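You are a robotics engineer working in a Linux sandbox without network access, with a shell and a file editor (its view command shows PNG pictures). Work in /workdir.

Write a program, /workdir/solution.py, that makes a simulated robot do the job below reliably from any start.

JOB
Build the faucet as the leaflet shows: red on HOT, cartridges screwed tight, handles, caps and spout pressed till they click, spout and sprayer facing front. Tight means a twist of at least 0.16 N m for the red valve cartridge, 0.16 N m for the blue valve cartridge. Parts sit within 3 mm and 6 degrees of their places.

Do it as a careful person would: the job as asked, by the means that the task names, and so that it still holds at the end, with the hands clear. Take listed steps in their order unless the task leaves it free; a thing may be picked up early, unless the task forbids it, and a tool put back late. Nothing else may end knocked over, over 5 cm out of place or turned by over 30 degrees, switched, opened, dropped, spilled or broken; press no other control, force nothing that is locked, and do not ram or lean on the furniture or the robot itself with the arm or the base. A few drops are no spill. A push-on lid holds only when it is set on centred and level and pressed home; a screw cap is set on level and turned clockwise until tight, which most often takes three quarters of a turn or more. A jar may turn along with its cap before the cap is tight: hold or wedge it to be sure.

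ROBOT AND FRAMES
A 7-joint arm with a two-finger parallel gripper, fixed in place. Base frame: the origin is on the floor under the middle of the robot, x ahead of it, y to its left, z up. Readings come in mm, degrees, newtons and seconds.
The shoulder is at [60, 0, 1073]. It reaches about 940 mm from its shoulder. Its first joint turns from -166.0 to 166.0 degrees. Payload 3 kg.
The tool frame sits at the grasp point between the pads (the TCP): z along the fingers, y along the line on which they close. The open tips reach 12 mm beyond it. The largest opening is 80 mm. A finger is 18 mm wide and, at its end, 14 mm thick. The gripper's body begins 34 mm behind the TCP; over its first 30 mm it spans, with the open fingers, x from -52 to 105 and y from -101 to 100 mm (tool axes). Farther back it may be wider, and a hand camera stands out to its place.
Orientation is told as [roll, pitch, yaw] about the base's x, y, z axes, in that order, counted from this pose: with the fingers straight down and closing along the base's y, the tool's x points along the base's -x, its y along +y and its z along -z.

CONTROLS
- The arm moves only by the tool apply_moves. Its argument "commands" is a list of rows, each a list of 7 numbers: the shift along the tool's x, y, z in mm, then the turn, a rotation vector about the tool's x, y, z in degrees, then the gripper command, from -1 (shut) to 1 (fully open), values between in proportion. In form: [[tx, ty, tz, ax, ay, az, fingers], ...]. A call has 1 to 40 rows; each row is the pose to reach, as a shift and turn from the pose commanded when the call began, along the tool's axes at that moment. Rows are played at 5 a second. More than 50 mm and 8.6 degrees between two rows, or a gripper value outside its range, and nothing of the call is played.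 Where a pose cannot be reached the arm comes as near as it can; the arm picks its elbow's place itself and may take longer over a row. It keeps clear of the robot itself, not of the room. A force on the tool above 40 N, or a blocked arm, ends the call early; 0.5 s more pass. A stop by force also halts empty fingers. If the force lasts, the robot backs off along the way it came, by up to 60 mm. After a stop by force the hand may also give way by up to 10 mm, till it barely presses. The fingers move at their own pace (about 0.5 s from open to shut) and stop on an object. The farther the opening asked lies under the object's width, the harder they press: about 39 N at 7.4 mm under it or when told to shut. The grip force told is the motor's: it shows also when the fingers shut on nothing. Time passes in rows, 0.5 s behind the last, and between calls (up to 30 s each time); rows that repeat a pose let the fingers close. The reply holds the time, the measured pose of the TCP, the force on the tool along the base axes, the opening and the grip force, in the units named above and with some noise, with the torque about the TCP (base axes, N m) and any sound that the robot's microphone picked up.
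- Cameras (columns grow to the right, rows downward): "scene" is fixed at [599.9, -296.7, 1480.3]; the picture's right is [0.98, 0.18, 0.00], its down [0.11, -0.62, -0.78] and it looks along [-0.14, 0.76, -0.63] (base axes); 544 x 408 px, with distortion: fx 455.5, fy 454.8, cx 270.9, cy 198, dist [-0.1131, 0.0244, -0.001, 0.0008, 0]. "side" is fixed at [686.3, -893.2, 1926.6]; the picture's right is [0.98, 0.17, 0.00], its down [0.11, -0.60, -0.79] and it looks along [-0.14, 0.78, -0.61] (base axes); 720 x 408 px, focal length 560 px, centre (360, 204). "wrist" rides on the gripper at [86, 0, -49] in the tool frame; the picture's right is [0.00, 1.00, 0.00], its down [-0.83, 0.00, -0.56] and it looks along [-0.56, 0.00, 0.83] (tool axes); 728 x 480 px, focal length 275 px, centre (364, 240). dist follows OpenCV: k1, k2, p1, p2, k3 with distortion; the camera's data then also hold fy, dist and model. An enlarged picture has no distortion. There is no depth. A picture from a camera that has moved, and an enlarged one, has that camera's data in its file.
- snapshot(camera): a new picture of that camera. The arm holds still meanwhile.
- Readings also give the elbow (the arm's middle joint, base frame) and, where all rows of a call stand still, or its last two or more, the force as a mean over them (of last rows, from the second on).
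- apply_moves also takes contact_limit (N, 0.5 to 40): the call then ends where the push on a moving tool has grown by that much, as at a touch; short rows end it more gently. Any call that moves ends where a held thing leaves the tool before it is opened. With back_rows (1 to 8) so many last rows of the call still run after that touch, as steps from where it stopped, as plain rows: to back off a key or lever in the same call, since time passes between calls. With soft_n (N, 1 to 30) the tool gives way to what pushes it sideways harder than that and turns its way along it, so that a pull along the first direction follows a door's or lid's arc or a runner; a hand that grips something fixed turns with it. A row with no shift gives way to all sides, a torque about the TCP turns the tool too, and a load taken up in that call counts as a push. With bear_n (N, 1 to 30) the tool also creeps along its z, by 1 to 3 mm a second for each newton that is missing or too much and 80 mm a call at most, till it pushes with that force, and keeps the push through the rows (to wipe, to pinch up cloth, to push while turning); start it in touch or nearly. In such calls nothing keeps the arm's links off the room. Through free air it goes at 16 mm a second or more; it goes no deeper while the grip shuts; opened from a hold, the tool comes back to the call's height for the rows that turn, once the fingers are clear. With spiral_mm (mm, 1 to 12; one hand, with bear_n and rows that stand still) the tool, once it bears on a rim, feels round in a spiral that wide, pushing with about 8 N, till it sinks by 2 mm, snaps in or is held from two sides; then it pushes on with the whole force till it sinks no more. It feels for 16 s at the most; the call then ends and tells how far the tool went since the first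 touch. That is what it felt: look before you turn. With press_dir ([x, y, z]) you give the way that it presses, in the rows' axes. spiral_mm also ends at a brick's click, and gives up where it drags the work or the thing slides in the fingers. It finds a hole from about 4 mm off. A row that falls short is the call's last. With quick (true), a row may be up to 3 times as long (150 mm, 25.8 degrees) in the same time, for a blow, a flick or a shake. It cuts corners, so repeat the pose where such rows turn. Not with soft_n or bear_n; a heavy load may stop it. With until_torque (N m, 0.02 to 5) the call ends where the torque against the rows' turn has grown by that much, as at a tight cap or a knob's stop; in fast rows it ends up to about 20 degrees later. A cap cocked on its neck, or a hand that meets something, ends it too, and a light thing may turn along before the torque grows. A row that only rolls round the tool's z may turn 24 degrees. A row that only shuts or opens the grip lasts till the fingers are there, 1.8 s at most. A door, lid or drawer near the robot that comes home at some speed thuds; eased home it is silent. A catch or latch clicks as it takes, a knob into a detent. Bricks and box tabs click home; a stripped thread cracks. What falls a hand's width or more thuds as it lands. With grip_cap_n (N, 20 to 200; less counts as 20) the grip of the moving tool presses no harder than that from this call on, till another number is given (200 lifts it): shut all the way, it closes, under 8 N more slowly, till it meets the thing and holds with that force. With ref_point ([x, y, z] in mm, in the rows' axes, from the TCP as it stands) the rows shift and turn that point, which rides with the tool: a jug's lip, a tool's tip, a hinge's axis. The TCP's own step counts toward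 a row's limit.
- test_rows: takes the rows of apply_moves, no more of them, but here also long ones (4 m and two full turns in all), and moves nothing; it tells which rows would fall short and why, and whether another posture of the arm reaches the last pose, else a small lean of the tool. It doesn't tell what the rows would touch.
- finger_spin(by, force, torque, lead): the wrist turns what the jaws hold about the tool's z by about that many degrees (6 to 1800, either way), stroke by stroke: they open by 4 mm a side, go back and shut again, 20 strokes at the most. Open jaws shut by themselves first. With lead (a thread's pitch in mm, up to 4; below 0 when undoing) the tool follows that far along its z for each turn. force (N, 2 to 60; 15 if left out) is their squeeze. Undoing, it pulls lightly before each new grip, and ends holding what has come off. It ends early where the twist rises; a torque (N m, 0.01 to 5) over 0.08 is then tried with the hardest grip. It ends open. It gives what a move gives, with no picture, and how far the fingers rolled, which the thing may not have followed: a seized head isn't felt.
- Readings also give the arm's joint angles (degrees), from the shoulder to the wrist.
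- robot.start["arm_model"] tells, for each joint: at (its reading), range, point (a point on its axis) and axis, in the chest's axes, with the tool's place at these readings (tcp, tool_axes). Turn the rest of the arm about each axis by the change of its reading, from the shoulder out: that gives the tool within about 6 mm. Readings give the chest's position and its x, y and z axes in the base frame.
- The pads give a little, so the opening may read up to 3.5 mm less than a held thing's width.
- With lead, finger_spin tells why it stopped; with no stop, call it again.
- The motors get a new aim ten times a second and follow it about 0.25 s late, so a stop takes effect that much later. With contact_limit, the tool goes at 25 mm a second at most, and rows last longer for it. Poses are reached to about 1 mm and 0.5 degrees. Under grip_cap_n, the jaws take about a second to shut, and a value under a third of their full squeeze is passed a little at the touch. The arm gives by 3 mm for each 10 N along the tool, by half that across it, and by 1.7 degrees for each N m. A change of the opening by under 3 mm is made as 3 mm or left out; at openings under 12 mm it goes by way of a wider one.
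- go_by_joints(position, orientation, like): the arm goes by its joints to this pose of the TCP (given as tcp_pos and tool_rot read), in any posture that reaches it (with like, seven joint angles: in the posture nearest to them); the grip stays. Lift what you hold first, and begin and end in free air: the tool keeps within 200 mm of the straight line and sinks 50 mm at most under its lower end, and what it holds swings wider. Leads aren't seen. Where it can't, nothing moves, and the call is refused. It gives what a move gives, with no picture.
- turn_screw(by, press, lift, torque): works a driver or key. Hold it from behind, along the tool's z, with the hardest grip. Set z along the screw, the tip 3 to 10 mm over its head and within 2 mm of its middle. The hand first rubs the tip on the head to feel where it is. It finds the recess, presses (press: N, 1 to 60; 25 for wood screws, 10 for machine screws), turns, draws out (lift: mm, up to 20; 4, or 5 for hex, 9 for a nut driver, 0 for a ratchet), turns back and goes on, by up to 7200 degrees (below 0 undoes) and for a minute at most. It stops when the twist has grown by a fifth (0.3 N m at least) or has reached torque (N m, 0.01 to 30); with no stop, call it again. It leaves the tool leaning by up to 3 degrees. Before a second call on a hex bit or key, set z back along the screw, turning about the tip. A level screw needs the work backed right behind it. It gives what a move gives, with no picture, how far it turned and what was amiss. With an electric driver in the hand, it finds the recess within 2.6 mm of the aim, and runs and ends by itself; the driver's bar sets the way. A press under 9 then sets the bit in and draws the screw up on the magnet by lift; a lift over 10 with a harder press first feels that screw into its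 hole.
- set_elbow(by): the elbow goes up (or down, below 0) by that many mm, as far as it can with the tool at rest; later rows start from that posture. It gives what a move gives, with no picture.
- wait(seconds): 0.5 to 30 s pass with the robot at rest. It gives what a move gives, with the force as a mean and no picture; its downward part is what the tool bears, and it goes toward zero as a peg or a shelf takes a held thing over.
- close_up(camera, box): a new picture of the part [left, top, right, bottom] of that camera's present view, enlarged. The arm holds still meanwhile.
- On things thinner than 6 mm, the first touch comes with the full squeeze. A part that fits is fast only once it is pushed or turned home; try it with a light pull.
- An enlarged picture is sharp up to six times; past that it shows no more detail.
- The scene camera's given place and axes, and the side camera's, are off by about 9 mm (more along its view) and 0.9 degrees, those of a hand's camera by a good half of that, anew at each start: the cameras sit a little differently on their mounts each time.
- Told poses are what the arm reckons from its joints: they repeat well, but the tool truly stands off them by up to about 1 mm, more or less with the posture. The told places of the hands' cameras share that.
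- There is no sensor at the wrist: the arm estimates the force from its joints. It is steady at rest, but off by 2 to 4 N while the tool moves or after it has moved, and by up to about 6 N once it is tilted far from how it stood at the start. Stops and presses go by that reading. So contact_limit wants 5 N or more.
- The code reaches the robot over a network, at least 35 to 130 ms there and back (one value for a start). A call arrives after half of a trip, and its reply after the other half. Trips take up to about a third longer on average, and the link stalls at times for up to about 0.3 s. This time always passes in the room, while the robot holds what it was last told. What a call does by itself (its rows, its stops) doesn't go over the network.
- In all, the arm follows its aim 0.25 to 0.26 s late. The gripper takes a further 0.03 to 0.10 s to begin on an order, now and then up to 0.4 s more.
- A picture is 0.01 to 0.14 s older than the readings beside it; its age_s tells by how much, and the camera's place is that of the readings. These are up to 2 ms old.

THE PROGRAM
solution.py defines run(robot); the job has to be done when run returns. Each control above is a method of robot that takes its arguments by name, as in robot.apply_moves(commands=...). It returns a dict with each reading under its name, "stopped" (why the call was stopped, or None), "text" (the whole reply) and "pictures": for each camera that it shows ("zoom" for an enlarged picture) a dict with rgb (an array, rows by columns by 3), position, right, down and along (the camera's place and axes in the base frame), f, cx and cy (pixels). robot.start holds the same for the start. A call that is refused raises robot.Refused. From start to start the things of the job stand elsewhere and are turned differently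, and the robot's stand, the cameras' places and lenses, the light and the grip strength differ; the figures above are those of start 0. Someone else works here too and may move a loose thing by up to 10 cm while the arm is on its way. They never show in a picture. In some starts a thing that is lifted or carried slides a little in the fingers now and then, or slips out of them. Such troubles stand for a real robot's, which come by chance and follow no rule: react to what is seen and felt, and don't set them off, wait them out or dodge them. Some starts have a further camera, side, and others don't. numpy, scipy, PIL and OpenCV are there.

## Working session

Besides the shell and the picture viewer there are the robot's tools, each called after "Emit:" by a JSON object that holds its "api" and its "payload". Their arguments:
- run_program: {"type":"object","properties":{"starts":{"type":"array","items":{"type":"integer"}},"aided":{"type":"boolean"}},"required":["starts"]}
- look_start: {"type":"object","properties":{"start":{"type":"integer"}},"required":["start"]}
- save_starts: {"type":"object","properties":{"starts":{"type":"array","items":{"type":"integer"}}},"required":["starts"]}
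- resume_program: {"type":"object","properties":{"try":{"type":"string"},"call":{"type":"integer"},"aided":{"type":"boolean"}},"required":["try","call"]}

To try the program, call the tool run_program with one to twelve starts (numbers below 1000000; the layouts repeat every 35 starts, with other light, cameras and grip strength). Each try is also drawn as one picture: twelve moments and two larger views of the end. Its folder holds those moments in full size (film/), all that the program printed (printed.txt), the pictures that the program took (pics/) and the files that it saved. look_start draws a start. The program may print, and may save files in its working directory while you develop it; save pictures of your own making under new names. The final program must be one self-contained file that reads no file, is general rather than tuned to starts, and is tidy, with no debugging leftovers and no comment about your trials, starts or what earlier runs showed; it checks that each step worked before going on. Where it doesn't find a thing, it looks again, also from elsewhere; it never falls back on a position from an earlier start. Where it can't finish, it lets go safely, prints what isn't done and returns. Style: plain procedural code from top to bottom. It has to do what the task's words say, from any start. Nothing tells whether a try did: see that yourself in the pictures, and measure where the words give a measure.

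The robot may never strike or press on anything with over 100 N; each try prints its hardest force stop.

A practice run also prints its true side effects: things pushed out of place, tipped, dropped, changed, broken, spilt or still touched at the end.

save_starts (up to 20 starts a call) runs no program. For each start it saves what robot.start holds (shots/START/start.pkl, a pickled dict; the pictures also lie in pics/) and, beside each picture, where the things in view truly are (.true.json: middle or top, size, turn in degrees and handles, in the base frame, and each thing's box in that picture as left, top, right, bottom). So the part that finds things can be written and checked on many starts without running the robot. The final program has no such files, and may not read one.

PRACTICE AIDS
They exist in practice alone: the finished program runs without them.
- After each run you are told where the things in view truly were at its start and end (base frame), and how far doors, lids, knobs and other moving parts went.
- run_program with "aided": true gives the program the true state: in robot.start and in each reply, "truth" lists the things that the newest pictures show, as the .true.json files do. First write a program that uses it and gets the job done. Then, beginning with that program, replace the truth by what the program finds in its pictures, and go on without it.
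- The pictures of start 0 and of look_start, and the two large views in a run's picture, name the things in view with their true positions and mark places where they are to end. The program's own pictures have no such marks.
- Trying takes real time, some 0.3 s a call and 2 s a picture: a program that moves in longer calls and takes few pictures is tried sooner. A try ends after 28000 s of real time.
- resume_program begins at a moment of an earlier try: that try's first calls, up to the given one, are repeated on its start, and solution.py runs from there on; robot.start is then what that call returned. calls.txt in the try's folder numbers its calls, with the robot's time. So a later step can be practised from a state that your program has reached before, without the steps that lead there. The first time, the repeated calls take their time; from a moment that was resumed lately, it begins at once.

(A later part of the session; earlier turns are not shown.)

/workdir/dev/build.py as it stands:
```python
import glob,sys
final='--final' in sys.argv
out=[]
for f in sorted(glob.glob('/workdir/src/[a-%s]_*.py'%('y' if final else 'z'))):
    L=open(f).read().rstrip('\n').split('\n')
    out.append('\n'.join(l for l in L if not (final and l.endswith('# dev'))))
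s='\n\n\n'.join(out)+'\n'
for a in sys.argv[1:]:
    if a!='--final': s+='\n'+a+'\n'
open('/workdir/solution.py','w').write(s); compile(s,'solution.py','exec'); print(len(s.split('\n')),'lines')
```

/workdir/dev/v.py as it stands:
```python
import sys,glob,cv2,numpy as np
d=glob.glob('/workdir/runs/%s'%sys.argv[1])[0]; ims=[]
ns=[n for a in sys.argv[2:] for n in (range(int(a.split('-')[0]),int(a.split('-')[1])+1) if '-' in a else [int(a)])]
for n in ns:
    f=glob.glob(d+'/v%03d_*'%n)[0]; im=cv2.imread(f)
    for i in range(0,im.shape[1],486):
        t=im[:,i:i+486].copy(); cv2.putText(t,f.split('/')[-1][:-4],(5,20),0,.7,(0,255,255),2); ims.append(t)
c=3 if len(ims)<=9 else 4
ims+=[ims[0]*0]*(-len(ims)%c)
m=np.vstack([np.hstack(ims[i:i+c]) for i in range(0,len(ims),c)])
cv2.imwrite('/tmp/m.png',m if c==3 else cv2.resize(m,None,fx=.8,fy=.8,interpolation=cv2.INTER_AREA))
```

```bash
cd /workdir && python3 dev/build.py --final && grep -c -i "inject" solution.py; python3 dev/s.py 25 | cut -c1-620
```

```text
1660 lines
0
025_start0 t 3605.5 END cpu 1674 Stopped: the spout is not to be seen. Not done: spout, sprayer
  [blue cartridge 65 L100] !! injected drop blue cartridge [722. 342. 829.] | !! injected: blue cartridge | SURVEY | v015_inspect 0.83 t90 | plan blue cartridge c213 lean0 stage | v019_inspect 0.86 t90 | plan blue cartridge c85 lean37 final | sunk 8.5/9.5
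  [valve cover 65 L277] v038_inspect 0.72 t20
  [spout -35 L549] !! injected drop spout [367. 509. 861.] | THUD | !! injected: spout | SURVEY | SURVEY | SURVEY | SURVEY | SURVEY | SURVEY | !! the spout is not to be seen | SURVEY | SURVEY | SURVEY | SURVEY | SURVEY | SURVEY | !! the spout is not to be seen | SURVEY | SURVEY | SURVEY | SURVEY | SURVEY | SURVEY | !! the spout is not to be seen | SURVEY | SURVEY | SURVEY | SURVEY | SURVEY | SURVEY | !! the spout is not to be seen | SURVEY | SURVEY | SURVEY | SURVEY | SURVEY | SURVEY | !! the spout is not to be seen | SURVEY | SURVEY | SURVEY | SURVEY | SURVEY | SURVEY | !! the spout is not to be seen | SURVEY | 
025_start1 t 1170.8 END cpu 123 
  [red cartridge -135 L54] v001_inspect 0.77 t85 | plan red cartridge c209 lean2 stage | v005_inspect 0.82 t90 | THUD | !! the red cartridge slipped out of the fingers | SURVEY | v009_inspect 0.78 t90
  [blue cartridge 65 L198] OUT OF REACH | !! the arm fell short | SURVEY
  [red handle -135 L372] THUD | !! the red handle slipped out of the fingers | SURVEY | v051_inspect 0.65 t57 | hold 0.9/4.1 | sunk 14.2/15.6
  [blue cap 65 L574] !! injected drop blue cap [ 301. -377.  890.] | THUD | !! injected: blue cap | SURVEY
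  [spout -35 L713] !! injected drop spout [ 688. -217.  895.] | THUD | THUD | !! injected: spout | SURVEY | v104_inspect 0.70 t97 | plan spout c116 lean28 final | hold 3.7/0.9
  [sprayer 140 L804] !! injected drop sprayer [ 246. -632.  770.] | !! injected: sprayer | SURVEY | hold 3.6/1.9 | sunk 21.6/25.7
025_start2 t 1444.6 END cpu 233 Stopped: the hand has no way to move the spout. Not done: spout, sprayer
  [blue cartridge 65 L99] !! injected drop blue cartridge [589. 328. 828.] | !! injected: blue cartridge | SURVEY | v015_inspect 0.75 t44 | sunk 6.8/9.5
  [valve cover 65 L261] v034_inspect 0.64 t24 | !! injected drop valve cover [365. 593. 864.] | !! injected: valve cover | SURVEY | v038_inspect 0.72 t90 | plan valve cover c186 lean0 stage | v042_inspect 0.85 t90 | plan valve cover c76 lean45 final | sunk 14.8/31.3
  [spout collar -35 L566] sunk 27.6/43.5
  [spout -35 L612] !! injected drop spout [196. 696. 895.] | THUD | !! injected: spout | SURVEY | v100_inspect 0.67 t91 | !! the hand has no way to move the spout | SURVEY | v101_inspect 0.66 t91 | !! the hand has no way to move the spout | SURVEY | v102_inspect 0.69 t91 | !! the hand has no way to move the spout | SURVEY | v103_inspect 0.69 t91 | !! the hand has no way to move the spout | SURVEY | v104_inspect 0.71 t92 | !! the hand has no way to move the spout | SURVEY | v105_inspect 0.67 t91 | !! the hand has no way to move the spout | SURVEY | v106_inspect 0.69 t91 | !! the hand has no way to move the spout |
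025_start3 t 3513.2 END cpu 1688 Stopped: the spout is not to be seen. Not done: spout, sprayer
  [valve cover 65 L200] v038_seated 0.28 t0 | v039_seated 0.36 t0
  [blue handle 65 L292] sunk 14.0/15.6
  [spout collar -35 L424] v076_inspect 0.76 t29 | plan spout collar c73 lean36 final | sunk 18.0/43.5
  [spout -35 L468] !! injected drop spout [276. 556. 858.] | THUD | THUD | !! injected: spout | SURVEY | SURVEY | SURVEY | SURVEY | SURVEY | SURVEY | !! the spout is not to be seen | SURVEY | SURVEY | SURVEY | SURVEY | SURVEY | SURVEY | !! the spout is not to be seen | SURVEY | SURVEY | SURVEY | SURVEY | SURVEY | SURVEY | !! the spout is not to be seen | SURVEY | SURVEY | SURVEY | SURVEY | SURVEY | SURVEY | !! the spout is not to be seen | SURVEY | SURVEY | SURVEY | SURVEY | SURVEY | SURVEY | !! the spout is not to be seen | SURVEY | SURVEY | SURVEY | SURVEY | SURVEY | SURVEY | !! the spout is not to be seen | SU
025_start4 t 3527.2 END cpu 1842 Stopped: the spout is not to be seen. Not done: spout, sprayer
  [valve cover 65 L193] v038_seated 0.40 t0
  [red handle -135 L234] sunk 7.1/15.6
  [spout -35 L448] !! injected drop spout [585. 304. 851.] | THUD | THUD | !! injected: spout | SURVEY | SURVEY | SURVEY | SURVEY | SURVEY | SURVEY | !! the spout is not to be seen | SURVEY | SURVEY | SURVEY | SURVEY | SURVEY | SURVEY | !! the spout is not to be seen | SURVEY | SURVEY | SURVEY | SURVEY | SURVEY | SURVEY | !! the spout is not to be seen | SURVEY | SURVEY | SURVEY | SURVEY | SURVEY | SURVEY | !! the spout is not to be seen | SURVEY | SURVEY | SURVEY | SURVEY | SURVEY | SURVEY | !! the spout is not to be seen | SURVEY | SURVEY | SURVEY | SURVEY | SURVEY | SURVEY | !! the spout is not to be seen | SU
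025_start5 t 3615.2 END cpu 1745 Stopped: the spout is not to be seen. Not done: spout, sprayer
  [valve cover -135 L156] room inf 55.050001277377945 | SWING spout 120 55 | !! injected drop valve cover [597. 462. 792.] | !! injected: valve cover | SURVEY | v030_confirm 0.00 t0 | !! the valve cover is no longer where it was seen | SURVEY
  [spout collar -35 L550] !! injected drop spout collar [382. 248. 768.] | !! injected: spout collar | SURVEY | sunk 22.3/43.5 | borne to 8.6
  [spout -35 L647] !! injected drop spout [589. 124. 893.] | THUD | THUD | !! injected: spout | SURVEY | SURVEY | SURVEY | SURVEY | SURVEY | SURVEY | !! the spout is not to be seen | SURVEY | SURVEY | SURVEY | SURVEY | SURVEY | SURVEY | !! the spout is not to be seen | SURVEY | SURVEY | SURVEY | SURVEY | SURVEY | SURVEY | !! the spout is not to be seen | SURVEY | SURVEY | SURVEY | SURVEY | SURVEY | SURVEY | !! the spout is not to be seen | SURVEY | SURVEY | SURVEY | SURVEY | SURVEY | SURVEY | !! the spout is not to be seen | SURVEY | SURVEY | SURVEY | SURVEY | SURVEY | SURVEY | !! the spout is not to be seen | SU
025_start7 t 1716.4 END cpu 302 Stopped: the hand has no way to move the sprayer. Not done: sprayer
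  [blue cartridge 65 L102] v011_inspect 0.19 t75 | SURVEY | v012_inspect 0.82 t91 | plan blue cartridge c217 lean1 stage | v016_inspect 0.88 t90 | plan blue cartridge c77 lean30 final
  [valve cover -135 L211] v026_inspect 0.69 t22 | THUD | !! the valve cover slipped out of the fingers | SURVEY | v030_inspect 0.71 t90 | hold 12.6/9.7 | sunk 23.6/31.3 | borne to 23.2 | borne to 23.2 | borne to 23.1 | sunk 23.1/31.3 | borne to 23.0 | borne to 23.0 | borne to 22.9 | sunk 23.4/31.3 | borne to 23.0 | borne to 23.0 | borne to 23.1 | sunk 23.3/31.3 | borne to 23.1 | borne to 23.0 | borne to 23.0 | sunk 23.2/31.3 | borne to 22.9 | borne to 22.9 | borne to 22.8 | !! the valve cover would not go down | SURVEY
  [valve cover 65 L503] hold 17.0/1.6
  [red handle -135 L544] sunk 12.9/15.6
  [blue handle 65 L596] sunk 12.8/15.6
  [red cap -135 L644] v089_hold 0.36 t0
  [spout collar -35 L725] sunk 15.0/43.5
  [spout -35 L768] plan spout c74 lean18 stage | !! injected drop spout [416. 613. 855.] | THUD | !! injected: spout | SURVEY | v113_inspect 0.68 t91 | plan spout c130 lean16 final
  [sprayer 140 L860] SWING sprayer 90 65 | !! injected drop sprayer [480. 494. 826.] | !! injected: sprayer | SURVEY | v130_inspect 0.45 t56 | plan sprayer c170 lean21 stage | v131_confirm 0.36 t56 | v132_confirm 0.32 t57 | hold 8.0/5.0 | !! the sprayer can't be put down as it is held | SURVEY | !! the sprayer can't be put down as it is held | SURVEY | !! the sprayer can't be put down as it is held | SURVEY | !! the sprayer can't be put down as it is held | THUD | !! the sprayer slipped out of the fingers | SURVEY | v136_inspect 0.54 t91 | plan sprayer c180 lean17 stage | !! the sprayer slipped out of the fingers
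025_start8 t 2051.8 END cpu 482 Stopped: the hand has no way to move the sprayer. Not done: sprayer
  [blue cartridge 65 L104] v011_inspect 0.83 t90 | plan blue cartridge c263 lean15 stage | !! injected drop blue cartridge [ 635. -163.  848.] | THUD | !! injected: blue cartridge | SURVEY | v014_inspect 0.83 t90 | plan blue cartridge c153 lean16 final | THUD | !! the blue cartridge slipped out of the fingers | SURVEY
  [valve cover -135 L274] v028_inspect 0.75 t26 | room inf 61.01624246064179 | SWING spout 90 61 | v033_inspect 0.65 t26 | !! injected drop valve cover [ 714.  164. 1004.] | THUD | !! injected: valve cover | SURVEY | v037_inspect 0.72 t89 | plan valve cover c223 lean41 stage | v041_inspect 0.68 t87 | plan valve cover c86 lean27 final
  [valve cover 65 L422] !! injected drop valve cover [ 629. -380.  778.] | !! injected: valve cover | SURVEY
  [blue handle 65 L569] !! injected drop blue handle [ 581. -260.  871.] | THUD | !! injected: blue handle | SURVEY
  [spout -35 L799] THUD | !! the spout slipped out of the fingers | SURVEY | v115_inspect 0.60 t102 | plan spout c107 lean27 final | !! the spout slipped out of the fingers | SURVEY | v118_inspect 0.62 t102 | plan spout c119 lean27 final | !! the spout slipped out of the fingers | SURVEY | v121_inspect 0.62 t100 | plan spout c136 lean33 final | v126_hold 0.33 t0 | scene 0.32
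  [sprayer 140 L973] !! injected drop sprayer [ 733. -314.  827.] | !! injected: sprayer | SURVEY | v134_inspect 0.52 t91 | plan sprayer c147 lean16 stage | hold 4.3/3.2 | !! the sprayer can't be put down as it is held | SURVEY | v142_inspect 0.48 t91 | plan sprayer c126 lean24 stage | hold 5.1/3.8 | hold 6.1/3.6 | sunk 23.4/25.7 | hold 8.2/4.7 | !! the sprayer can't be put down as it is held | SURVEY | !! the sprayer can't be put down as it is held | SURVEY | !! the sprayer can't be put down as it is held | SURVEY | !! the sprayer can't be put down as it is held | SURVEY | !! the sprayer can't be put down as it 
025_start9 t 3179.9 END cpu 995 Stopped: the sprayer is not to be seen. Not done: sprayer
  [blue cartridge 65 L105] !! injected drop blue cartridge [ 654. -419.  861.] | !! injected: blue cartridge | SURVEY | v015_inspect 0.87 t91 | plan blue cartridge c280 lean30 stage | v018_inspect 0.87 t90 | plan blue cartridge c82 lean30 final | OUT OF REACH | !! the arm fell short | OUT OF REACH | !! the arm fell short | SURVEY
  [valve cover 65 L358] !! injected drop valve cover [ 694. -248.  863.] | THUD | !! injected: valve cover | SURVEY
  [spout -35 L674] !! injected drop spout [ 911. -210.  767.] | !! injected: spout | SURVEY
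  [sprayer 140 L765] !! injected drop sprayer [ 336. -451.  825.] | THUD | !! injected: sprayer | SURVEY | SURVEY | SURVEY | v116_inspect 0.19 t6 | SURVEY | SURVEY | SURVEY | !! the sprayer is not to be seen | SURVEY | SURVEY | SURVEY | v117_inspect 0.20 t6 | SURVEY | SURVEY | SURVEY | !! the sprayer is not to be seen | SURVEY | SURVEY | SURVEY | v118_inspect 0.20 t5 | SURVEY | SURVEY | SURVEY | !! the sprayer is not to be seen | SURVEY | SURVEY | SURVEY | v119_inspect 0.20 t6 | SURVEY | SURVEY | SURVEY | !! the sprayer is not to be seen | SURVEY | SURVEY | SURVEY | v120_inspect 0.20 t5 | SURVEY | SURVEY | SURVEY
025_start10 t 1501.9 END cpu 187 
  [red cartridge -135 L51] !! the red cartridge slipped out of the fingers | SURVEY
  [valve cover -135 L203] !! the valve cover slipped out of the fingers | SURVEY
  [valve cover 65 L297] !! injected drop valve cover [333. 707. 781.] | !! injected: valve cover | SURVEY
  [blue handle 65 L442] !! injected drop blue handle [511. 581. 872.] | !! injected: blue handle | SURVEY | v063_inspect 0.45 t159 | SURVEY | v064_inspect 0.45 t159 | plan blue handle c227 lean40 stage | v068_inspect 0.57 t92 | plan blue handle c71 lean39 final | !! the blue handle slipped out of the fingers | SURVEY | v071_inspect 0.57 t92 | plan blue handle c73 lean40 final | sunk 16.1/15.6
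  [spout collar -35 L747] v098_inspect 0.83 t23 | !! the spout collar can't be put down as it is held | SURVEY
  [spout -35 L854] plan spout c69 lean25 stage | !! injected drop spout [318. 886. 800.] | !! injected: spout | SURVEY | plan spout c80 lean25 stage
  [sprayer 140 L986] !! injected drop sprayer [733. 358. 811.] | !! injected: sprayer | SURVEY | !! the sprayer slipped out of the fingers | SURVEY | hold 4.1/1.7 | sunk 15.4/25.7
025_start11 t 3521.8 END cpu 1866 Stopped: the spout is not to be seen. Not done: spout, sprayer
  [red cartridge -135 L51] v001_inspect 0.80 t83 | plan red cartridge c245 lean7 stage | v004_inspect 0.84 t90 | plan red cartridge c78 lean31 final
  [spout -35 L481] !! injected drop spout [591. 197. 859.] | THUD | THUD | !! injected: spout | SURVEY | SURVEY | SURVEY | SURVEY | SURVEY | SURVEY | !! the spout is not to be seen | SURVEY | SURVEY | SURVEY | SURVEY | SURVEY | SURVEY | !! the spout is not to be seen | SURVEY | SURVEY | SURVEY | SURVEY | SURVEY | SURVEY | !! the spout is not to be seen | SURVEY | SURVEY | SURVEY | SURVEY | SURVEY | SURVEY | !! the spout is not to be seen | SURVEY | SURVEY | SURVEY | SURVEY | SURVEY | SURVEY | !! the spout is not to be seen | SURVEY | SURVEY | SURVEY | SURVEY | SURVEY | SURVEY | !! the spout is not to be seen | SU
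025_start12 t 1013.4 END cpu 100 
  [valve cover 65 L190] v038_seated 0.41 t0
  [red handle -135 L236] !! injected drop red handle [121. 583. 796.] | !! injected: red handle | SURVEY
  [spout collar -35 L466] !! injected drop spout collar [175. 530. 861.] | THUD | !! injected: spout collar | SURVEY
  [spout -35 L562] !! injected drop spout [159. 817. 777.] | !! injected: spout | SURVEY
  [sprayer 140 L652] !! injected drop sprayer [635. 318. 773.] | !! injected: sprayer | SURVEY
```

```bash
cd /workdir && for d in runs/0{14,15,16,17,18,19,20,21,22,23,24}_start*; do grep -H "slipped" $d/log.txt 2>/dev/null; done | sed 's/.*TROUBLE the //; s/ slipped.*//' | sort | uniq -c; ls -d runs/0{14,15,16,17,18,19,20,21,22,23,24}_start* | wc -l; for d in runs/0{14,15,16,17,18,19,20,21,22,23,24}_start*; do grep -H -B3 -E "(spout|sprayer) slipped" $d/log.txt 2>/dev/null | cut -c1-220; done; grep -H "injected drop" runs/025*/log.txt
```

```text
      3 blue cartridge
      3 blue handle
      2 red cartridge
      1 red handle
      4 spout
      2 spout collar
      1 sprayer
      4 valve cover
66
runs/017_start5/log.txt-   v020_confirm.jpg spout score 0.90 foot [653.  398.5 752.3] tilt 2.4
runs/017_start5/log.txt-      . apply 2  t 423.3 [607.8, 398.1, 954.7] F [-0.8, 1.4, 1.1] w 20.6 j [-6 53 41] [ 3 53 38]  
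runs/017_start5/log.txt-      . apply 7  t 425.0 [608.7, 398.3, 998.3] F [-1.2, -0.5, -2.5] w 0.0 j [-5 58 39] [ 2 57 37] stopped in row 7: the held thing left the tool; the commanded pose is now the measured one ['stopp
runs/017_start5/log.txt:TROUBLE the spout slipped out of the fingers
runs/020_start1/log.txt-   v073_confirm.jpg spout score 0.90 foot [ 764.  -176.2  752.4] tilt 2.6
runs/020_start1/log.txt-      . apply 2  t 727.9 [733.3, -142.6, 956.0] F [0.1, -0.3, 0.4] w 20.7 j [-1 54 37] [ 2 54 37]  
runs/020_start1/log.txt-      . apply 7  t 729.8 [733.9, -143.6, 1005.0] F [-0.5, -1.2, -0.6] w 0.0 j [-1 59 36] [ 2 59 37] stopped in row 7: the held thing left the tool; the commanded pose is now the measured one ['sto
runs/020_start1/log.txt:TROUBLE the spout slipped out of the fingers
runs/021_start8/log.txt-   v098_confirm.jpg spout score 0.92 foot [770.2 296.6 752.7] tilt 2.8
runs/021_start8/log.txt-      . apply 2  t 897.5 [768.3, 251.5, 955.6] F [1.6, 1.1, 3.8] w 20.7 j [ -2  48  32  71 -22  66 -59] [ -3  64 -71]  
runs/021_start8/log.txt-      . apply 7  t 899.2 [768.5, 252.1, 999.7] F [-0.3, 1.1, 1.5] w 0.0 j [ -1  46  32  67 -21  72 -60] [ -3  70 -71] stopped in row 7: the held thing left the tool; the commanded pose is now the 
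runs/021_start8/log.txt:TROUBLE the spout slipped out of the fingers
runs/023_start29/log.txt-   v098_hold.jpg sprayer score 0.61 foot [656.6 265.6 802.7] tilt 0.2
runs/023_start29/log.txt-   placing cost 4.0 lean 0
runs/023_start29/log.txt-      . apply 28  t 782.2 [441.1, 212.6, 923.6] F [0.5, 0.9, 0.8] w 0.0 j [ 49  -5 -20 149  -3  36 -38] [  0  36 -40] stopped in row 12: the held thing left the tool; the commanded pose is now th
runs/023_start29/log.txt:TROUBLE the sprayer slipped out of the fingers
runs/023_start33/log.txt-   v093_confirm.jpg spout score 0.86 foot [336.1 796.5 751.8] tilt 2.6
runs/023_start33/log.txt-      . apply 2  t 927.3 [287.5, 739.9, 956.9] F [0.4, -1.6, 0.8] w 20.7 j [73 48  0 64 -1 66 24] [ 1 66 24]  
runs/023_start33/log.txt-      . apply 7  t 928.9 [287.5, 740.6, 999.5] F [0.8, -1.2, -3.1] w 0.0 j [73 46  0 61 -1 70 24] [ 1 70 24] stopped in row 6: the held thing left the tool; the commanded pose is now the measured
runs/023_start33/log.txt:TROUBLE the spout slipped out of the fingers
runs/025_start0/log.txt:TROUBLE injected drop blue cartridge [722. 342. 829.]
runs/025_start0/log.txt:TROUBLE injected drop spout [367. 509. 861.]
runs/025_start1/log.txt:TROUBLE injected drop blue cap [ 301. -377.  890.]
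runs/025_start1/log.txt:TROUBLE injected drop spout [ 688. -217.  895.]
runs/025_start1/log.txt:TROUBLE injected drop sprayer [ 246. -632.  770.]
runs/025_start10/log.txt:TROUBLE injected drop valve cover [333. 707. 781.]
runs/025_start10/log.txt:TROUBLE injected drop blue handle [511. 581. 872.]
runs/025_start10/log.txt:TROUBLE injected drop spout [318. 886. 800.]
runs/025_start10/log.txt:TROUBLE injected drop sprayer [733. 358. 811.]
runs/025_start11/log.txt:TROUBLE injected drop spout [591. 197. 859.]
runs/025_start12/log.txt:TROUBLE injected drop red handle [121. 583. 796.]
runs/025_start12/log.txt:TROUBLE injected drop spout collar [175. 530. 861.]
runs/025_start12/log.txt:TROUBLE injected drop spout [159. 817. 777.]
runs/025_start12/log.txt:TROUBLE injected drop sprayer [635. 318. 773.]
runs/025_start2/log.txt:TROUBLE injected drop blue cartridge [589. 328. 828.]
runs/025_start2/log.txt:TROUBLE injected drop valve cover [365. 593. 864.]
runs/025_start2/log.txt:TROUBLE injected drop spout [196. 696. 895.]
runs/025_start3/log.txt:TROUBLE injected drop spout [276. 556. 858.]
runs/025_start4/log.txt:TROUBLE injected drop spout [585. 304. 851.]
runs/025_start5/log.txt:TROUBLE injected drop valve cover [597. 462. 792.]
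runs/025_start5/log.txt:TROUBLE injected drop spout collar [382. 248. 768.]
runs/025_start5/log.txt:TROUBLE injected drop spout [589. 124. 893.]
runs/025_start7/log.txt:TROUBLE injected drop spout [416. 613. 855.]
runs/025_start7/log.txt:TROUBLE injected drop sprayer [480. 494. 826.]
runs/025_start8/log.txt:TROUBLE injected drop blue cartridge [ 635. -163.  848.]
runs/025_start8/log.txt:TROUBLE injected drop valve cover [ 714.  164. 1004.]
runs/025_start8/log.txt:TROUBLE injected drop valve cover [ 629. -380.  778.]
runs/025_start8/log.txt:TROUBLE injected drop blue handle [ 581. -260.  871.]
runs/025_start8/log.txt:TROUBLE injected drop sprayer [ 733. -314.  827.]
runs/025_start9/log.txt:TROUBLE injected drop blue cartridge [ 654. -419.  861.]
runs/025_start9/log.txt:TROUBLE injected drop valve cover [ 694. -248.  863.]
runs/025_start9/log.txt:TROUBLE injected drop spout [ 911. -210.  767.]
runs/025_start9/log.txt:TROUBLE injected drop sprayer [ 336. -451.  825.]
```

```bash
cd /workdir && sed -n '973,$p' runs/025_start8/log.txt | grep -v -E "^      \. |  thing (?!spr)|truth" | cut -c1-170 | head -90; grep -m3 "truth.*sprayer" runs/025_start8/log.txt | cut -c1-300
```

```text
===== sprayer 140 1490.3
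   elbow aside -101
   elbow aside -65
   v130_inspect.jpg sprayer score 0.68 foot [ 743.3 -394.5  750.9] tilt 0.6 [-0.01  0.    1.  ]
   PLAN sprayer cost 4 grip [-0.  -0.3 98. ] w27 lean 6 final
   v131_confirm.jpg sprayer score 0.57 foot [ 743.1 -393.6  751.2] tilt 0.5
   v132_confirm.jpg sprayer score 0.61 foot [ 742.1 -393.5  751.6] tilt 0.3
   hold moved [2.4 1. ]
   v133_hold.jpg sprayer score 0.64 foot [ 741.4 -393.9  802.9] tilt 0.3
   placing cost 3.0 lean 6
TROUBLE injected drop sprayer [ 733. -314.  827.]
TROUBLE injected: sprayer
   elbow aside 63
body [717.1 -91.9 751.8] [  0.    0.  -87.5] board [646. -52. 752.] [  0.    0.  -89.9]
  thing sprayer [ 661. -308.  763.] tilt 92 0.57
   v134_inspect.jpg sprayer score 0.52 foot [ 732.3 -324.6  767. ] tilt 90.8 [-0.97  0.23 -0.01]
   PLAN sprayer cost 147 grip [ 4.8  0.  66.3] w27 lean 16 stage [ 723. -232.  774.] [   0.    0. -118.]
   v135_confirm.jpg sprayer score 0.66 foot [ 734.  -326.4  767.4] tilt 92.1
   v136_confirm.jpg sprayer score 0.71 foot [ 733.7 -326.1  767.3] tilt 91.5
   hold moved [2.3 0.9]
   v137_hold.jpg sprayer score 0.84 foot [ 733.8 -324.4  818.2] tilt 92.0
   placing cost 44.0 lean 76
   site moved [1.95 1.25 0.  ] 0.9
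   hold moved [2.3 2.3]
   v139_hold.jpg sprayer score 0.68 foot [ 721.2 -234.4  824.8] tilt 2.0
   aim 13.5 2.5 46.0
   site moved [0.29 0.23 0.  ] 0.79
   hold moved [4.3 3.2]
   v141_hold.jpg sprayer score 0.62 foot [ 722.1 -232.9  811.7] tilt 2.8
   aim 1.3 3.1 inf
   placing cost inf lean 81
TROUBLE the sprayer can't be put down as it is held
   elbow aside 69
body [717.2 -90.8 751.8] [ -0.   -0.  -87.6] board [646. -52. 752.] [  0.    0.  -89.9]
measure_body [717.  -91.1 751.8] 0.48
   placing cost 23.0 lean 10
   v142_inspect.jpg sprayer score 0.48 foot [ 598.8 -222.6  766.9] tilt 91.2 [-0.74 -0.67 -0.02]
   PLAN sprayer cost 126 grip [ 4.6  0.  66.9] w27 lean 24 stage [ 723. -231.  774.] [  -0.   -0. -118.]
   v143_confirm.jpg sprayer score 0.71 foot [ 600.3 -221.8  767.9] tilt 92.5
   v144_confirm.jpg sprayer score 0.77 foot [ 600.1 -222.1  768.2] tilt 92.0
   hold moved [2.7 1.5]
   v145_hold.jpg sprayer score 0.67 foot [ 600.1 -220.7  818.3] tilt 92.3
   placing cost 37.0 lean 68
   site moved [0.25 0.4  0.  ] 0.88
   hold moved [5.1 3.8]
   v147_hold.jpg sprayer score 0.81 foot [ 718.5 -235.   826.7] tilt 3.2
   aim 15.2 3.6 39.0
   site moved [ 0.64 -0.5   0.  ] 0.72
   hold moved [6.1 3.6]
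   v149_hold.jpg sprayer score 0.63 foot [ 719.1 -235.9  812.5] tilt 3.6
   aim 2.4 3.7 43.0
   miss [-0.  -0.1]
   sunk to 23.4 of 25.7
   site moved [0.8  0.45 0.  ] 0.73
   hold moved [8.2 4.7]
   v151_hold.jpg sprayer score 0.71 foot [ 717.5 -236.7  811.7] tilt 4.8
   aim 3.5 4.8 inf
   placing cost inf lean 80
TROUBLE the sprayer can't be put down as it is held
   elbow aside 62
body [718.7 -90.7 751.8] [ -0.   -0.  -87.7] board [646. -52. 752.] [  0.    0.  -89.9]
   placing cost inf lean 80
TROUBLE the sprayer can't be put down as it is held
   elbow aside 80
body [718.7 -90.7 751.8] [ -0.   -0.  -87.7] board [646. -52. 752.] [  0.    0.  -89.9]
   placing cost inf lean 80
TROUBLE the sprayer can't be put down as it is held
body [718.7 -90.7 751.8] [ -0.   -0.  -87.7] board [646. -52. 752.] [  0.    0.  -89.9]
   placing cost inf lean 80
TROUBLE the sprayer can't be put down as it is held
body [717.8 -90.8 751.8] [ -0.    0.  -87.6] board [646. -52. 752.] [  0.    0.  -89.9]
   elbow aside -60
measure_body [717.  -91.4 751.8] 0.44
   placing cost inf lean 80
TROUBLE the sprayer can't be put down as it is held
   elbow aside 76
   elbow aside 86
body [717.  -91.4 751.8] [ -0.    0.  -87.8] board [646. -52. 752.] [  0.    0.  -89.9]
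   placing cost inf lean 80
TROUBLE the sprayer can't be put down as it is held
TROUBLE the sprayer slipped out of the fingers
body [717.  -91.4 751.8] [ -0.    0.  -87.8] board [646. -52. 752.] [  0.    0.  -89.9]
  thing sprayer [657.  94. 772.] tilt 84 0.37
   v152_inspect.jpg sprayer score 0.48 foot [730.6 109.4 764.3] tilt 86.8 [-0.98 -0.21  0.06]
TROUBLE the hand has no way to move the sprayer
   elbow aside 62
   elbow aside 97
body [717.  -91.4 751.8] [ -0.    0.  -87.8] board [646. -52. 752.] [  0.    0.  -89.9]
  thing sprayer [657.  94. 768.] tilt 87 0.37
   elbow aside -108
  truth {'name': 'side sprayer', 'centre': [734.0, -394.0, 808.0], 'size': [30.0, 46.0, 113.0], 'yaw': -91.0, 'tilt': 0, 'foot_top_z': [752.0, 865.0]}
  truth {'name': 'side sprayer', 'centre': [734.0, -394.0, 808.0], 'size': [30.0, 46.0, 113.0], 'yaw': -91.0, 'tilt': 0, 'foot_top_z': [752.0, 865.0]}
  truth {'name': 'side sprayer', 'centre': [734.0, -394.0, 808.0], 'size': [30.0, 46.0, 113.0], 'yaw': -91.0, 'tilt': 0, 'foot_top_z': [752.0, 865.0]}grep: warning: ? at start of expression
```

```bash
cd /workdir && rm -f /tmp/m.png; python3 dev/v.py 025_start8 134-150
```

```text
(no output)
```

View /tmp/m.png

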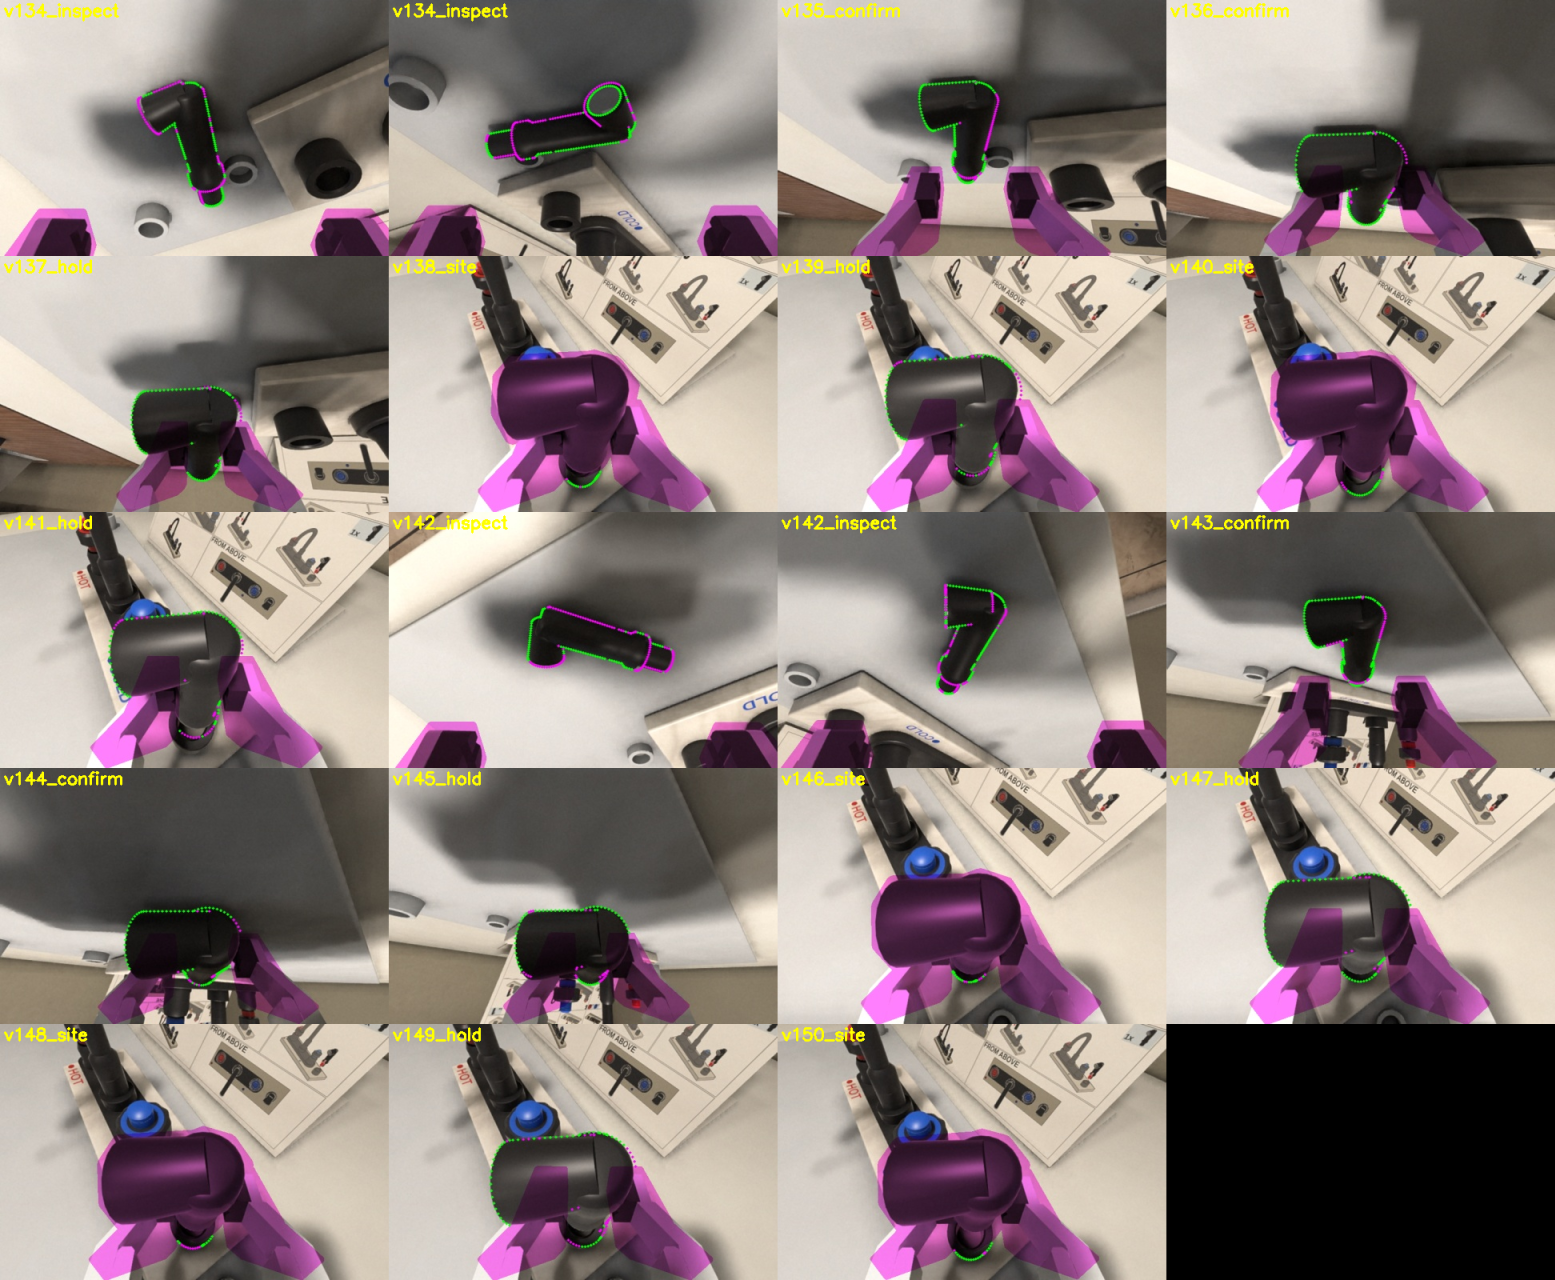

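```bash
cd /workdir && sed -n '860,$p' runs/025_start7/log.txt | grep -v -E "^      \. |truth|elbow|^body|measure_body" | cut -c1-170 | head -60; echo; grep -B4 -A1 "fell short" runs/025_start1/log.txt runs/025_start9/log.txt | cut -c1-420
```

```text
===== sprayer 140 1217.1
   v122_inspect.jpg sprayer score 0.68 foot [754.5 379.1 750.8] tilt 0.8 [-0.01 -0.01  1.  ]
   SWING sprayer 90 65
   v123_confirm.jpg sprayer score 0.56 foot [753.7 379.6 751.3] tilt 0.6
   v124_confirm.jpg sprayer score 0.58 foot [753.2 378.8 751.8] tilt 0.2
   hold moved [3.2 1.4]
   v125_hold.jpg sprayer score 0.58 foot [751.6 377.  757.6] tilt 0.4
   v126_inspect.jpg sprayer score 0.63 foot [755.4 377.7 751.1] tilt 1.7 [-0.03  0.01  1.  ]
   PLAN sprayer cost 12 grip [ 0.   0.8 97.9] w27 lean 17 final
   v127_confirm.jpg sprayer score 0.67 foot [754.7 377.  750.7] tilt 1.4
   v128_confirm.jpg sprayer score 0.70 foot [754.5 377.2 751.9] tilt 1.2
   hold moved [1.4 1.4]
   v129_hold.jpg sprayer score 0.71 foot [755.7 378.  801.5] tilt 1.3
   placing cost 6.0 lean 16
TROUBLE injected drop sprayer [480. 494. 826.]
TROUBLE injected: sprayer
  thing sprayer [545. 516. 801.] tilt 58 0.36
   v130_inspect.jpg sprayer score 0.45 foot [484.6 495.7 760. ] tilt 56.4 [0.79 0.25 0.55]
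   PLAN sprayer cost 170 grip [ 0.   4.8 81.3] w27 lean 21 stage [429. 727. 774.] [ -0.   0. 101.]
   v131_confirm.jpg sprayer score 0.36 foot [483.6 495.1 759.3] tilt 56.0
   v132_confirm.jpg sprayer score 0.32 foot [485.7 495.6 761. ] tilt 57.3
   hold moved [2.4 1.6]
   v133_hold.jpg sprayer score 0.65 foot [484.1 494.5 807.8] tilt 54.8
   placing cost 41.0 lean 73
   site moved [0.31 0.27 0.  ] 0.92
   hold moved [8. 5.]
   v135_hold.jpg sprayer score 0.84 foot [422.1 727.6 829.3] tilt 5.1
   aim 17.4 5.1 inf
   placing cost inf lean 78
TROUBLE the sprayer can't be put down as it is held
   placing cost inf lean 78
TROUBLE the sprayer can't be put down as it is held
   placing cost inf lean 78
TROUBLE the sprayer can't be put down as it is held
   placing cost inf lean 78
TROUBLE the sprayer can't be put down as it is held
TROUBLE the sprayer slipped out of the fingers
  thing sprayer [669. 302. 764.] tilt 91 0.49
   v136_inspect.jpg sprayer score 0.54 foot [707.8 364.3 767.1] tilt 91.0 [-0.53 -0.85 -0.02]
   PLAN sprayer cost 180 grip [ 4.8  0.  66.3] w27 lean 17 stage [429. 727. 774.] [   0.   -0. -169.]
   v137_confirm.jpg sprayer score 0.75 foot [709.3 365.5 767.7] tilt 92.4
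   v138_confirm.jpg sprayer score 0.76 foot [709.  366.  767.7] tilt 92.0
TROUBLE the sprayer slipped out of the fingers
  thing sprayer [664. 313. 765.] tilt 91 0.54
   v139_inspect.jpg sprayer score 0.55 foot [708.1 373.1 767.4] tilt 91.3 [-0.59 -0.8  -0.02]
   PLAN sprayer cost 182 grip [ 4.8  0.  66.3] w27 lean 17 stage [429. 727. 774.] [   0.   -0. -169.]
   v140_confirm.jpg sprayer score 0.77 foot [709.6 374.1 767.6] tilt 92.4
   v141_confirm.jpg sprayer score 0.73 foot [709.2 374.2 767.4] tilt 91.9
   hold moved [1.6 1.4]
   v142_hold.jpg sprayer score 0.78 foot [708.  373.4 817.4] tilt 91.8
   placing cost 44.0 lean 76
   site moved [-0.01  0.1   0.  ] 0.85
   hold moved [3.9 3.4]
   v144_hold.jpg sprayer score 0.75 foot [425.9 725.9 824.5] tilt 3.3
   aim 12.9 3.5 inf
   placing cost inf lean 79
TROUBLE the sprayer can't be put down as it is held
TROUBLE the sprayer slipped out of the fingers
  thing sprayer [587. 436. 764.] tilt 91 0.48
   v145_inspect.jpg sprayer score 0.57 foot [535.7 490.4 767.6] tilt 91.8 [ 0.68 -0.73 -0.03]

runs/025_start1/log.txt-   v018_seated.jpg red cartridge score 0.75 foot [ 551.  -264.   787.4] tilt 0.7 [-0.3 -0.6 -0.8] [-0.1 -0.7 -0. ]
runs/025_start1/log.txt-===== blue cartridge 65 344.2
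runs/025_start1/log.txt-      . apply 2  t 345.5 [550.6, -263.6, 860.8] F [0.2, 0.8, 1.9] w 80.0 j [-144  -46  114  122   56   52  -90] [  0  34 -54]  
runs/025_start1/log.txt-      . apply 23  t 349.4 [373.4, -469.6, 895.6] F [-0.7, 0.3, -0.2] w 80.0 j [-164  -76   93  118   79   81  -38] [ 0 39  6]  ['out of reach, approached as far as the arm can: row 16 (row 16: joint 1 at its end (1 is at the shoulder); short by 14.0 mm and 5.0 degrees)']
runs/025_start1/log.txt:TROUBLE the arm fell short
runs/025_start1/log.txt-      . apply 6  t 351.2 [373.4, -469.7, 956.3] F [-0.6, -0.1, 1.0] w 80.0 j [-163  -73   87  116   73   86  -37] [ 0 47  6]  
--
runs/025_start9/log.txt-      . apply 11  t 390.1 [569.5, -403.3, 1060.6] F [0.0, 0.3, -0.3] w 26.5 j [-164  -38  110   94   37   75  -22] [ 0 66  0]  
runs/025_start9/log.txt-   elbow aside 133
runs/025_start9/log.txt-      . set_e 0 {'by': 150} t 390.9 [569.5, -403.1, 1060.6] F [0.2, 0.2, -0.3] w 26.5 j [-164  -38  110   94   37   75  -22] [ 0 66  0]  ['out of reach, approached as far as the arm can: row 1']
runs/025_start9/log.txt-      . apply 10  t 392.2 [517.9, -448.6, 1060.7] F [0.2, -0.6, 0.6] w 26.5 j [-164  -58   90   94   58   88  -32] [ 0 65  0]  ['out of reach, approached as far as the arm can: row 3 (row 3: joint 1 at its end (1 is at the shoulder); short by 16.0 mm and 1.0 degrees)']
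runs/025_start9/log.txt:TROUBLE the arm fell short
runs/025_start9/log.txt-      . apply 14  t 392.9 [519.3, -447.4, 1074.6] F [-0.5, -0.3, -0.8] w 26.5 j [-164  -53   93   93   53   86  -30] [ 0 67  0]  ['out of reach, approached as far as the arm can: row 1 (row 1: joint 1 at its end (1 is at the shoulder); short by 16.0 mm and 0.0 degrees)']
runs/025_start9/log.txt:TROUBLE the arm fell short
runs/025_start9/log.txt-      . apply 13  t 396.1 [148.8, -409.4, 1090.2] F [0.1, 0.1, 0.4] w 26.5 j [-148  -50   58  137   41   79  -34] [ 0 63  0]  
```

```bash
cd /workdir && rm -f /tmp/m.png; python3 dev/v.py 025_start7 130-142
```

```text
(no output)
```

View /tmp/m.png

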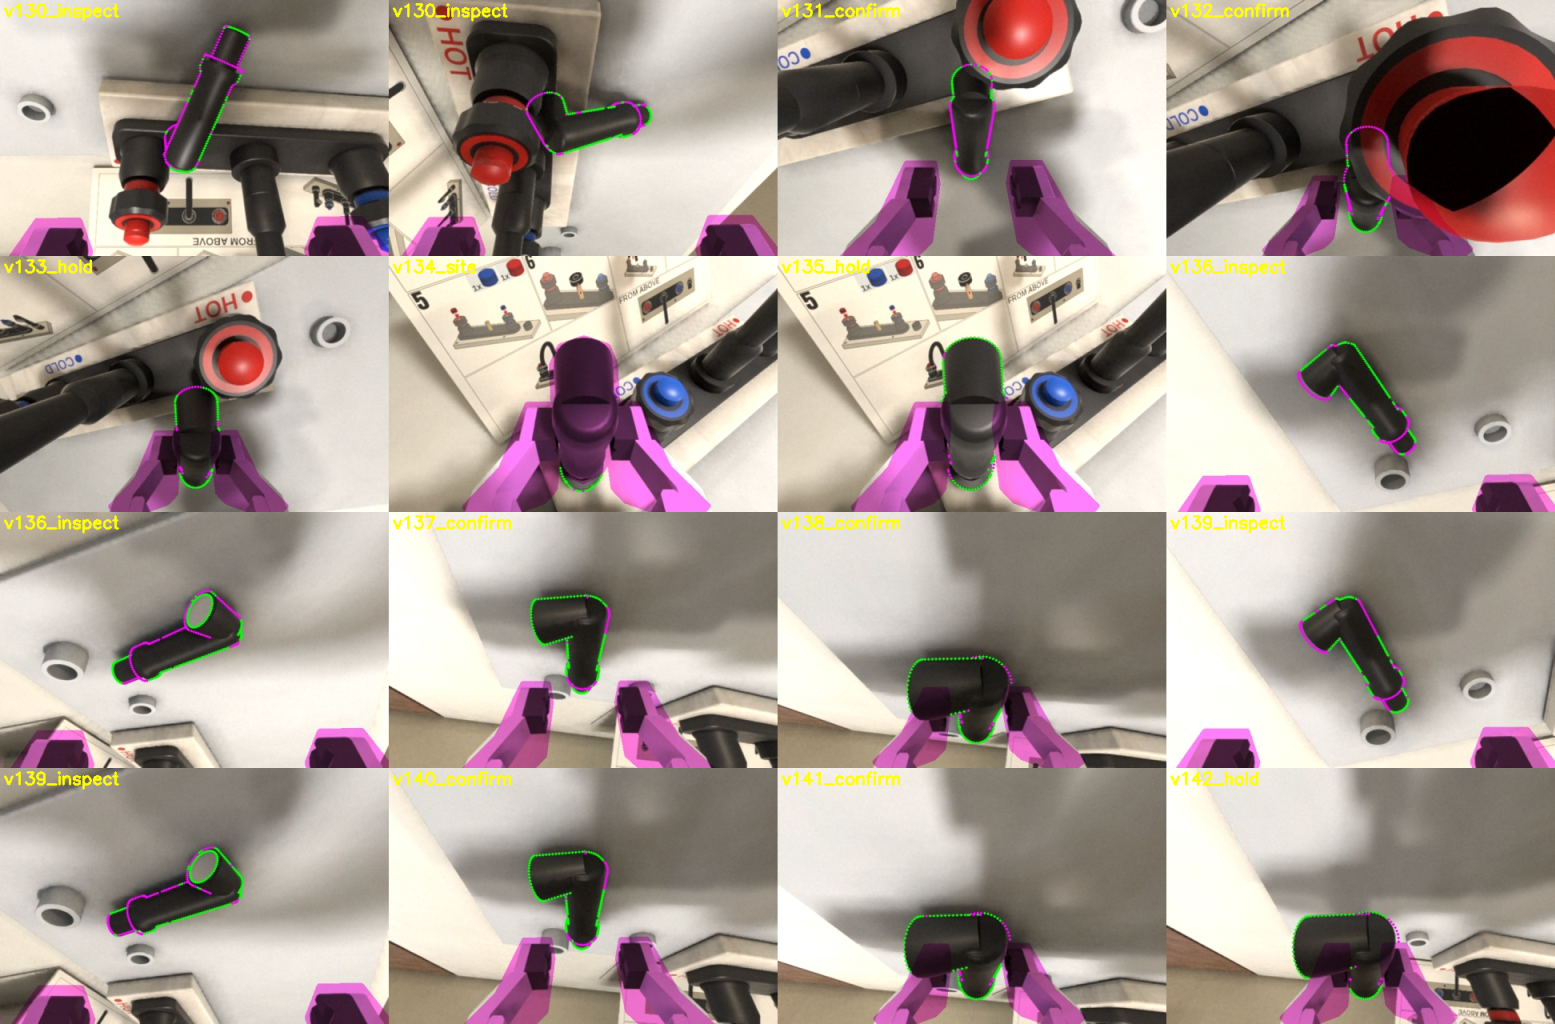

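```bash
cd /workdir && grep -n "close_up" runs/025_start7/calls.txt | tail -42 | awk '{print $1,$2}' | tr '\n' ';'; echo; grep -n -B2 -E "v1(36|39|45)_inspect" runs/025_start7/log.txt | cut -c1-110; ls runs/025_start7/pics | tail -3; cat runs/025_start7/pics/$(ls runs/025_start7/pics | grep zoom | grep -v true | grep json | tail -1)
```

```text
525:525 1111.7;528:528 1115.0;548:548 1168.5;550:550 1171.9;553:553 1179.5;556:556 1182.8;559:559 1186.1;561:561 1193.3;563:563 1193.5;565:565 1195.2;567:567 1195.4;582:582 1217.1;585:585 1224.9;588:588 1231.7;592:592 1257.8;595:595 1261.0;598:598 1263.2;605:605 1283.8;608:608 1290.5;612:612 1301.9;615:615 1305.1;618:618 1308.3;641:641 1354.1;643:643 1358.2;646:646 1376.1;649:649 1379.3;652:652 1382.6;654:654 1388.0;725:725 1507.1;727:727 1511.1;730:730 1526.5;733:733 1529.7;757:757 1573.9;759:759 1578.0;762:762 1592.9;765:765 1596.1;768:768 1599.2;771:771 1610.4;793:793 1657.5;796:796 1662.8;816:816 1704.7;819:819 1709.6;
1055-      . apply 11  t 1507.0 [636.5, 286.1, 894.5] F [0.8, -0.5, -2.2] w 80.2 j [ 35  29 -10 106   6  46  -
1056-      . apply 17  t 1511.1 [698.9, 241.2, 880.4] F [0.1, 0.4, -0.8] w 80.2 j [   7   38   13   93    8   
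1057:   v136_inspect.jpg sprayer score 0.54 foot [707.8 364.3 767.1] tilt 91.0 [-0.53 -0.85 -0.02]
--
1097-      . apply 11  t 1573.9 [632.5, 296.6, 893.5] F [1.9, -0.2, -0.9] w 80.2 j [ 49  31 -23 105  16  47 -1
1098-      . apply 17  t 1577.9 [695.1, 253.0, 880.7] F [1.3, 0.2, -0.8] w 80.2 j [  20   38   -1   92   19   
1099:   v139_inspect.jpg sprayer score 0.55 foot [708.1 373.1 767.4] tilt 91.3 [-0.59 -0.8  -0.02]
--
1152-   elbow aside -68
1153-      . set_e 0 {'by': 150} t 1662.7 [629.7, 383.6, 879.8] F [2.3, 0.1, -1.9] w 79.8 j [  16   39   17   
1154:   v145_inspect.jpg sprayer score 0.57 foot [535.7 490.4 767.6] tilt 91.8 [ 0.68 -0.73 -0.03]
861_zoom.png
864_zoom.json
864_zoom.png
{"position": [691.2, 309.4, 905.1], "right": [-0.7716, -0.6361, -0.0025], "down": [-0.416, 0.5015, 0.7586], "along": [-0.4813, 0.5863, -0.6515], "f": 537.3, "cx": 356.2, "cy": 233.2, "age_s": 0.043}
```

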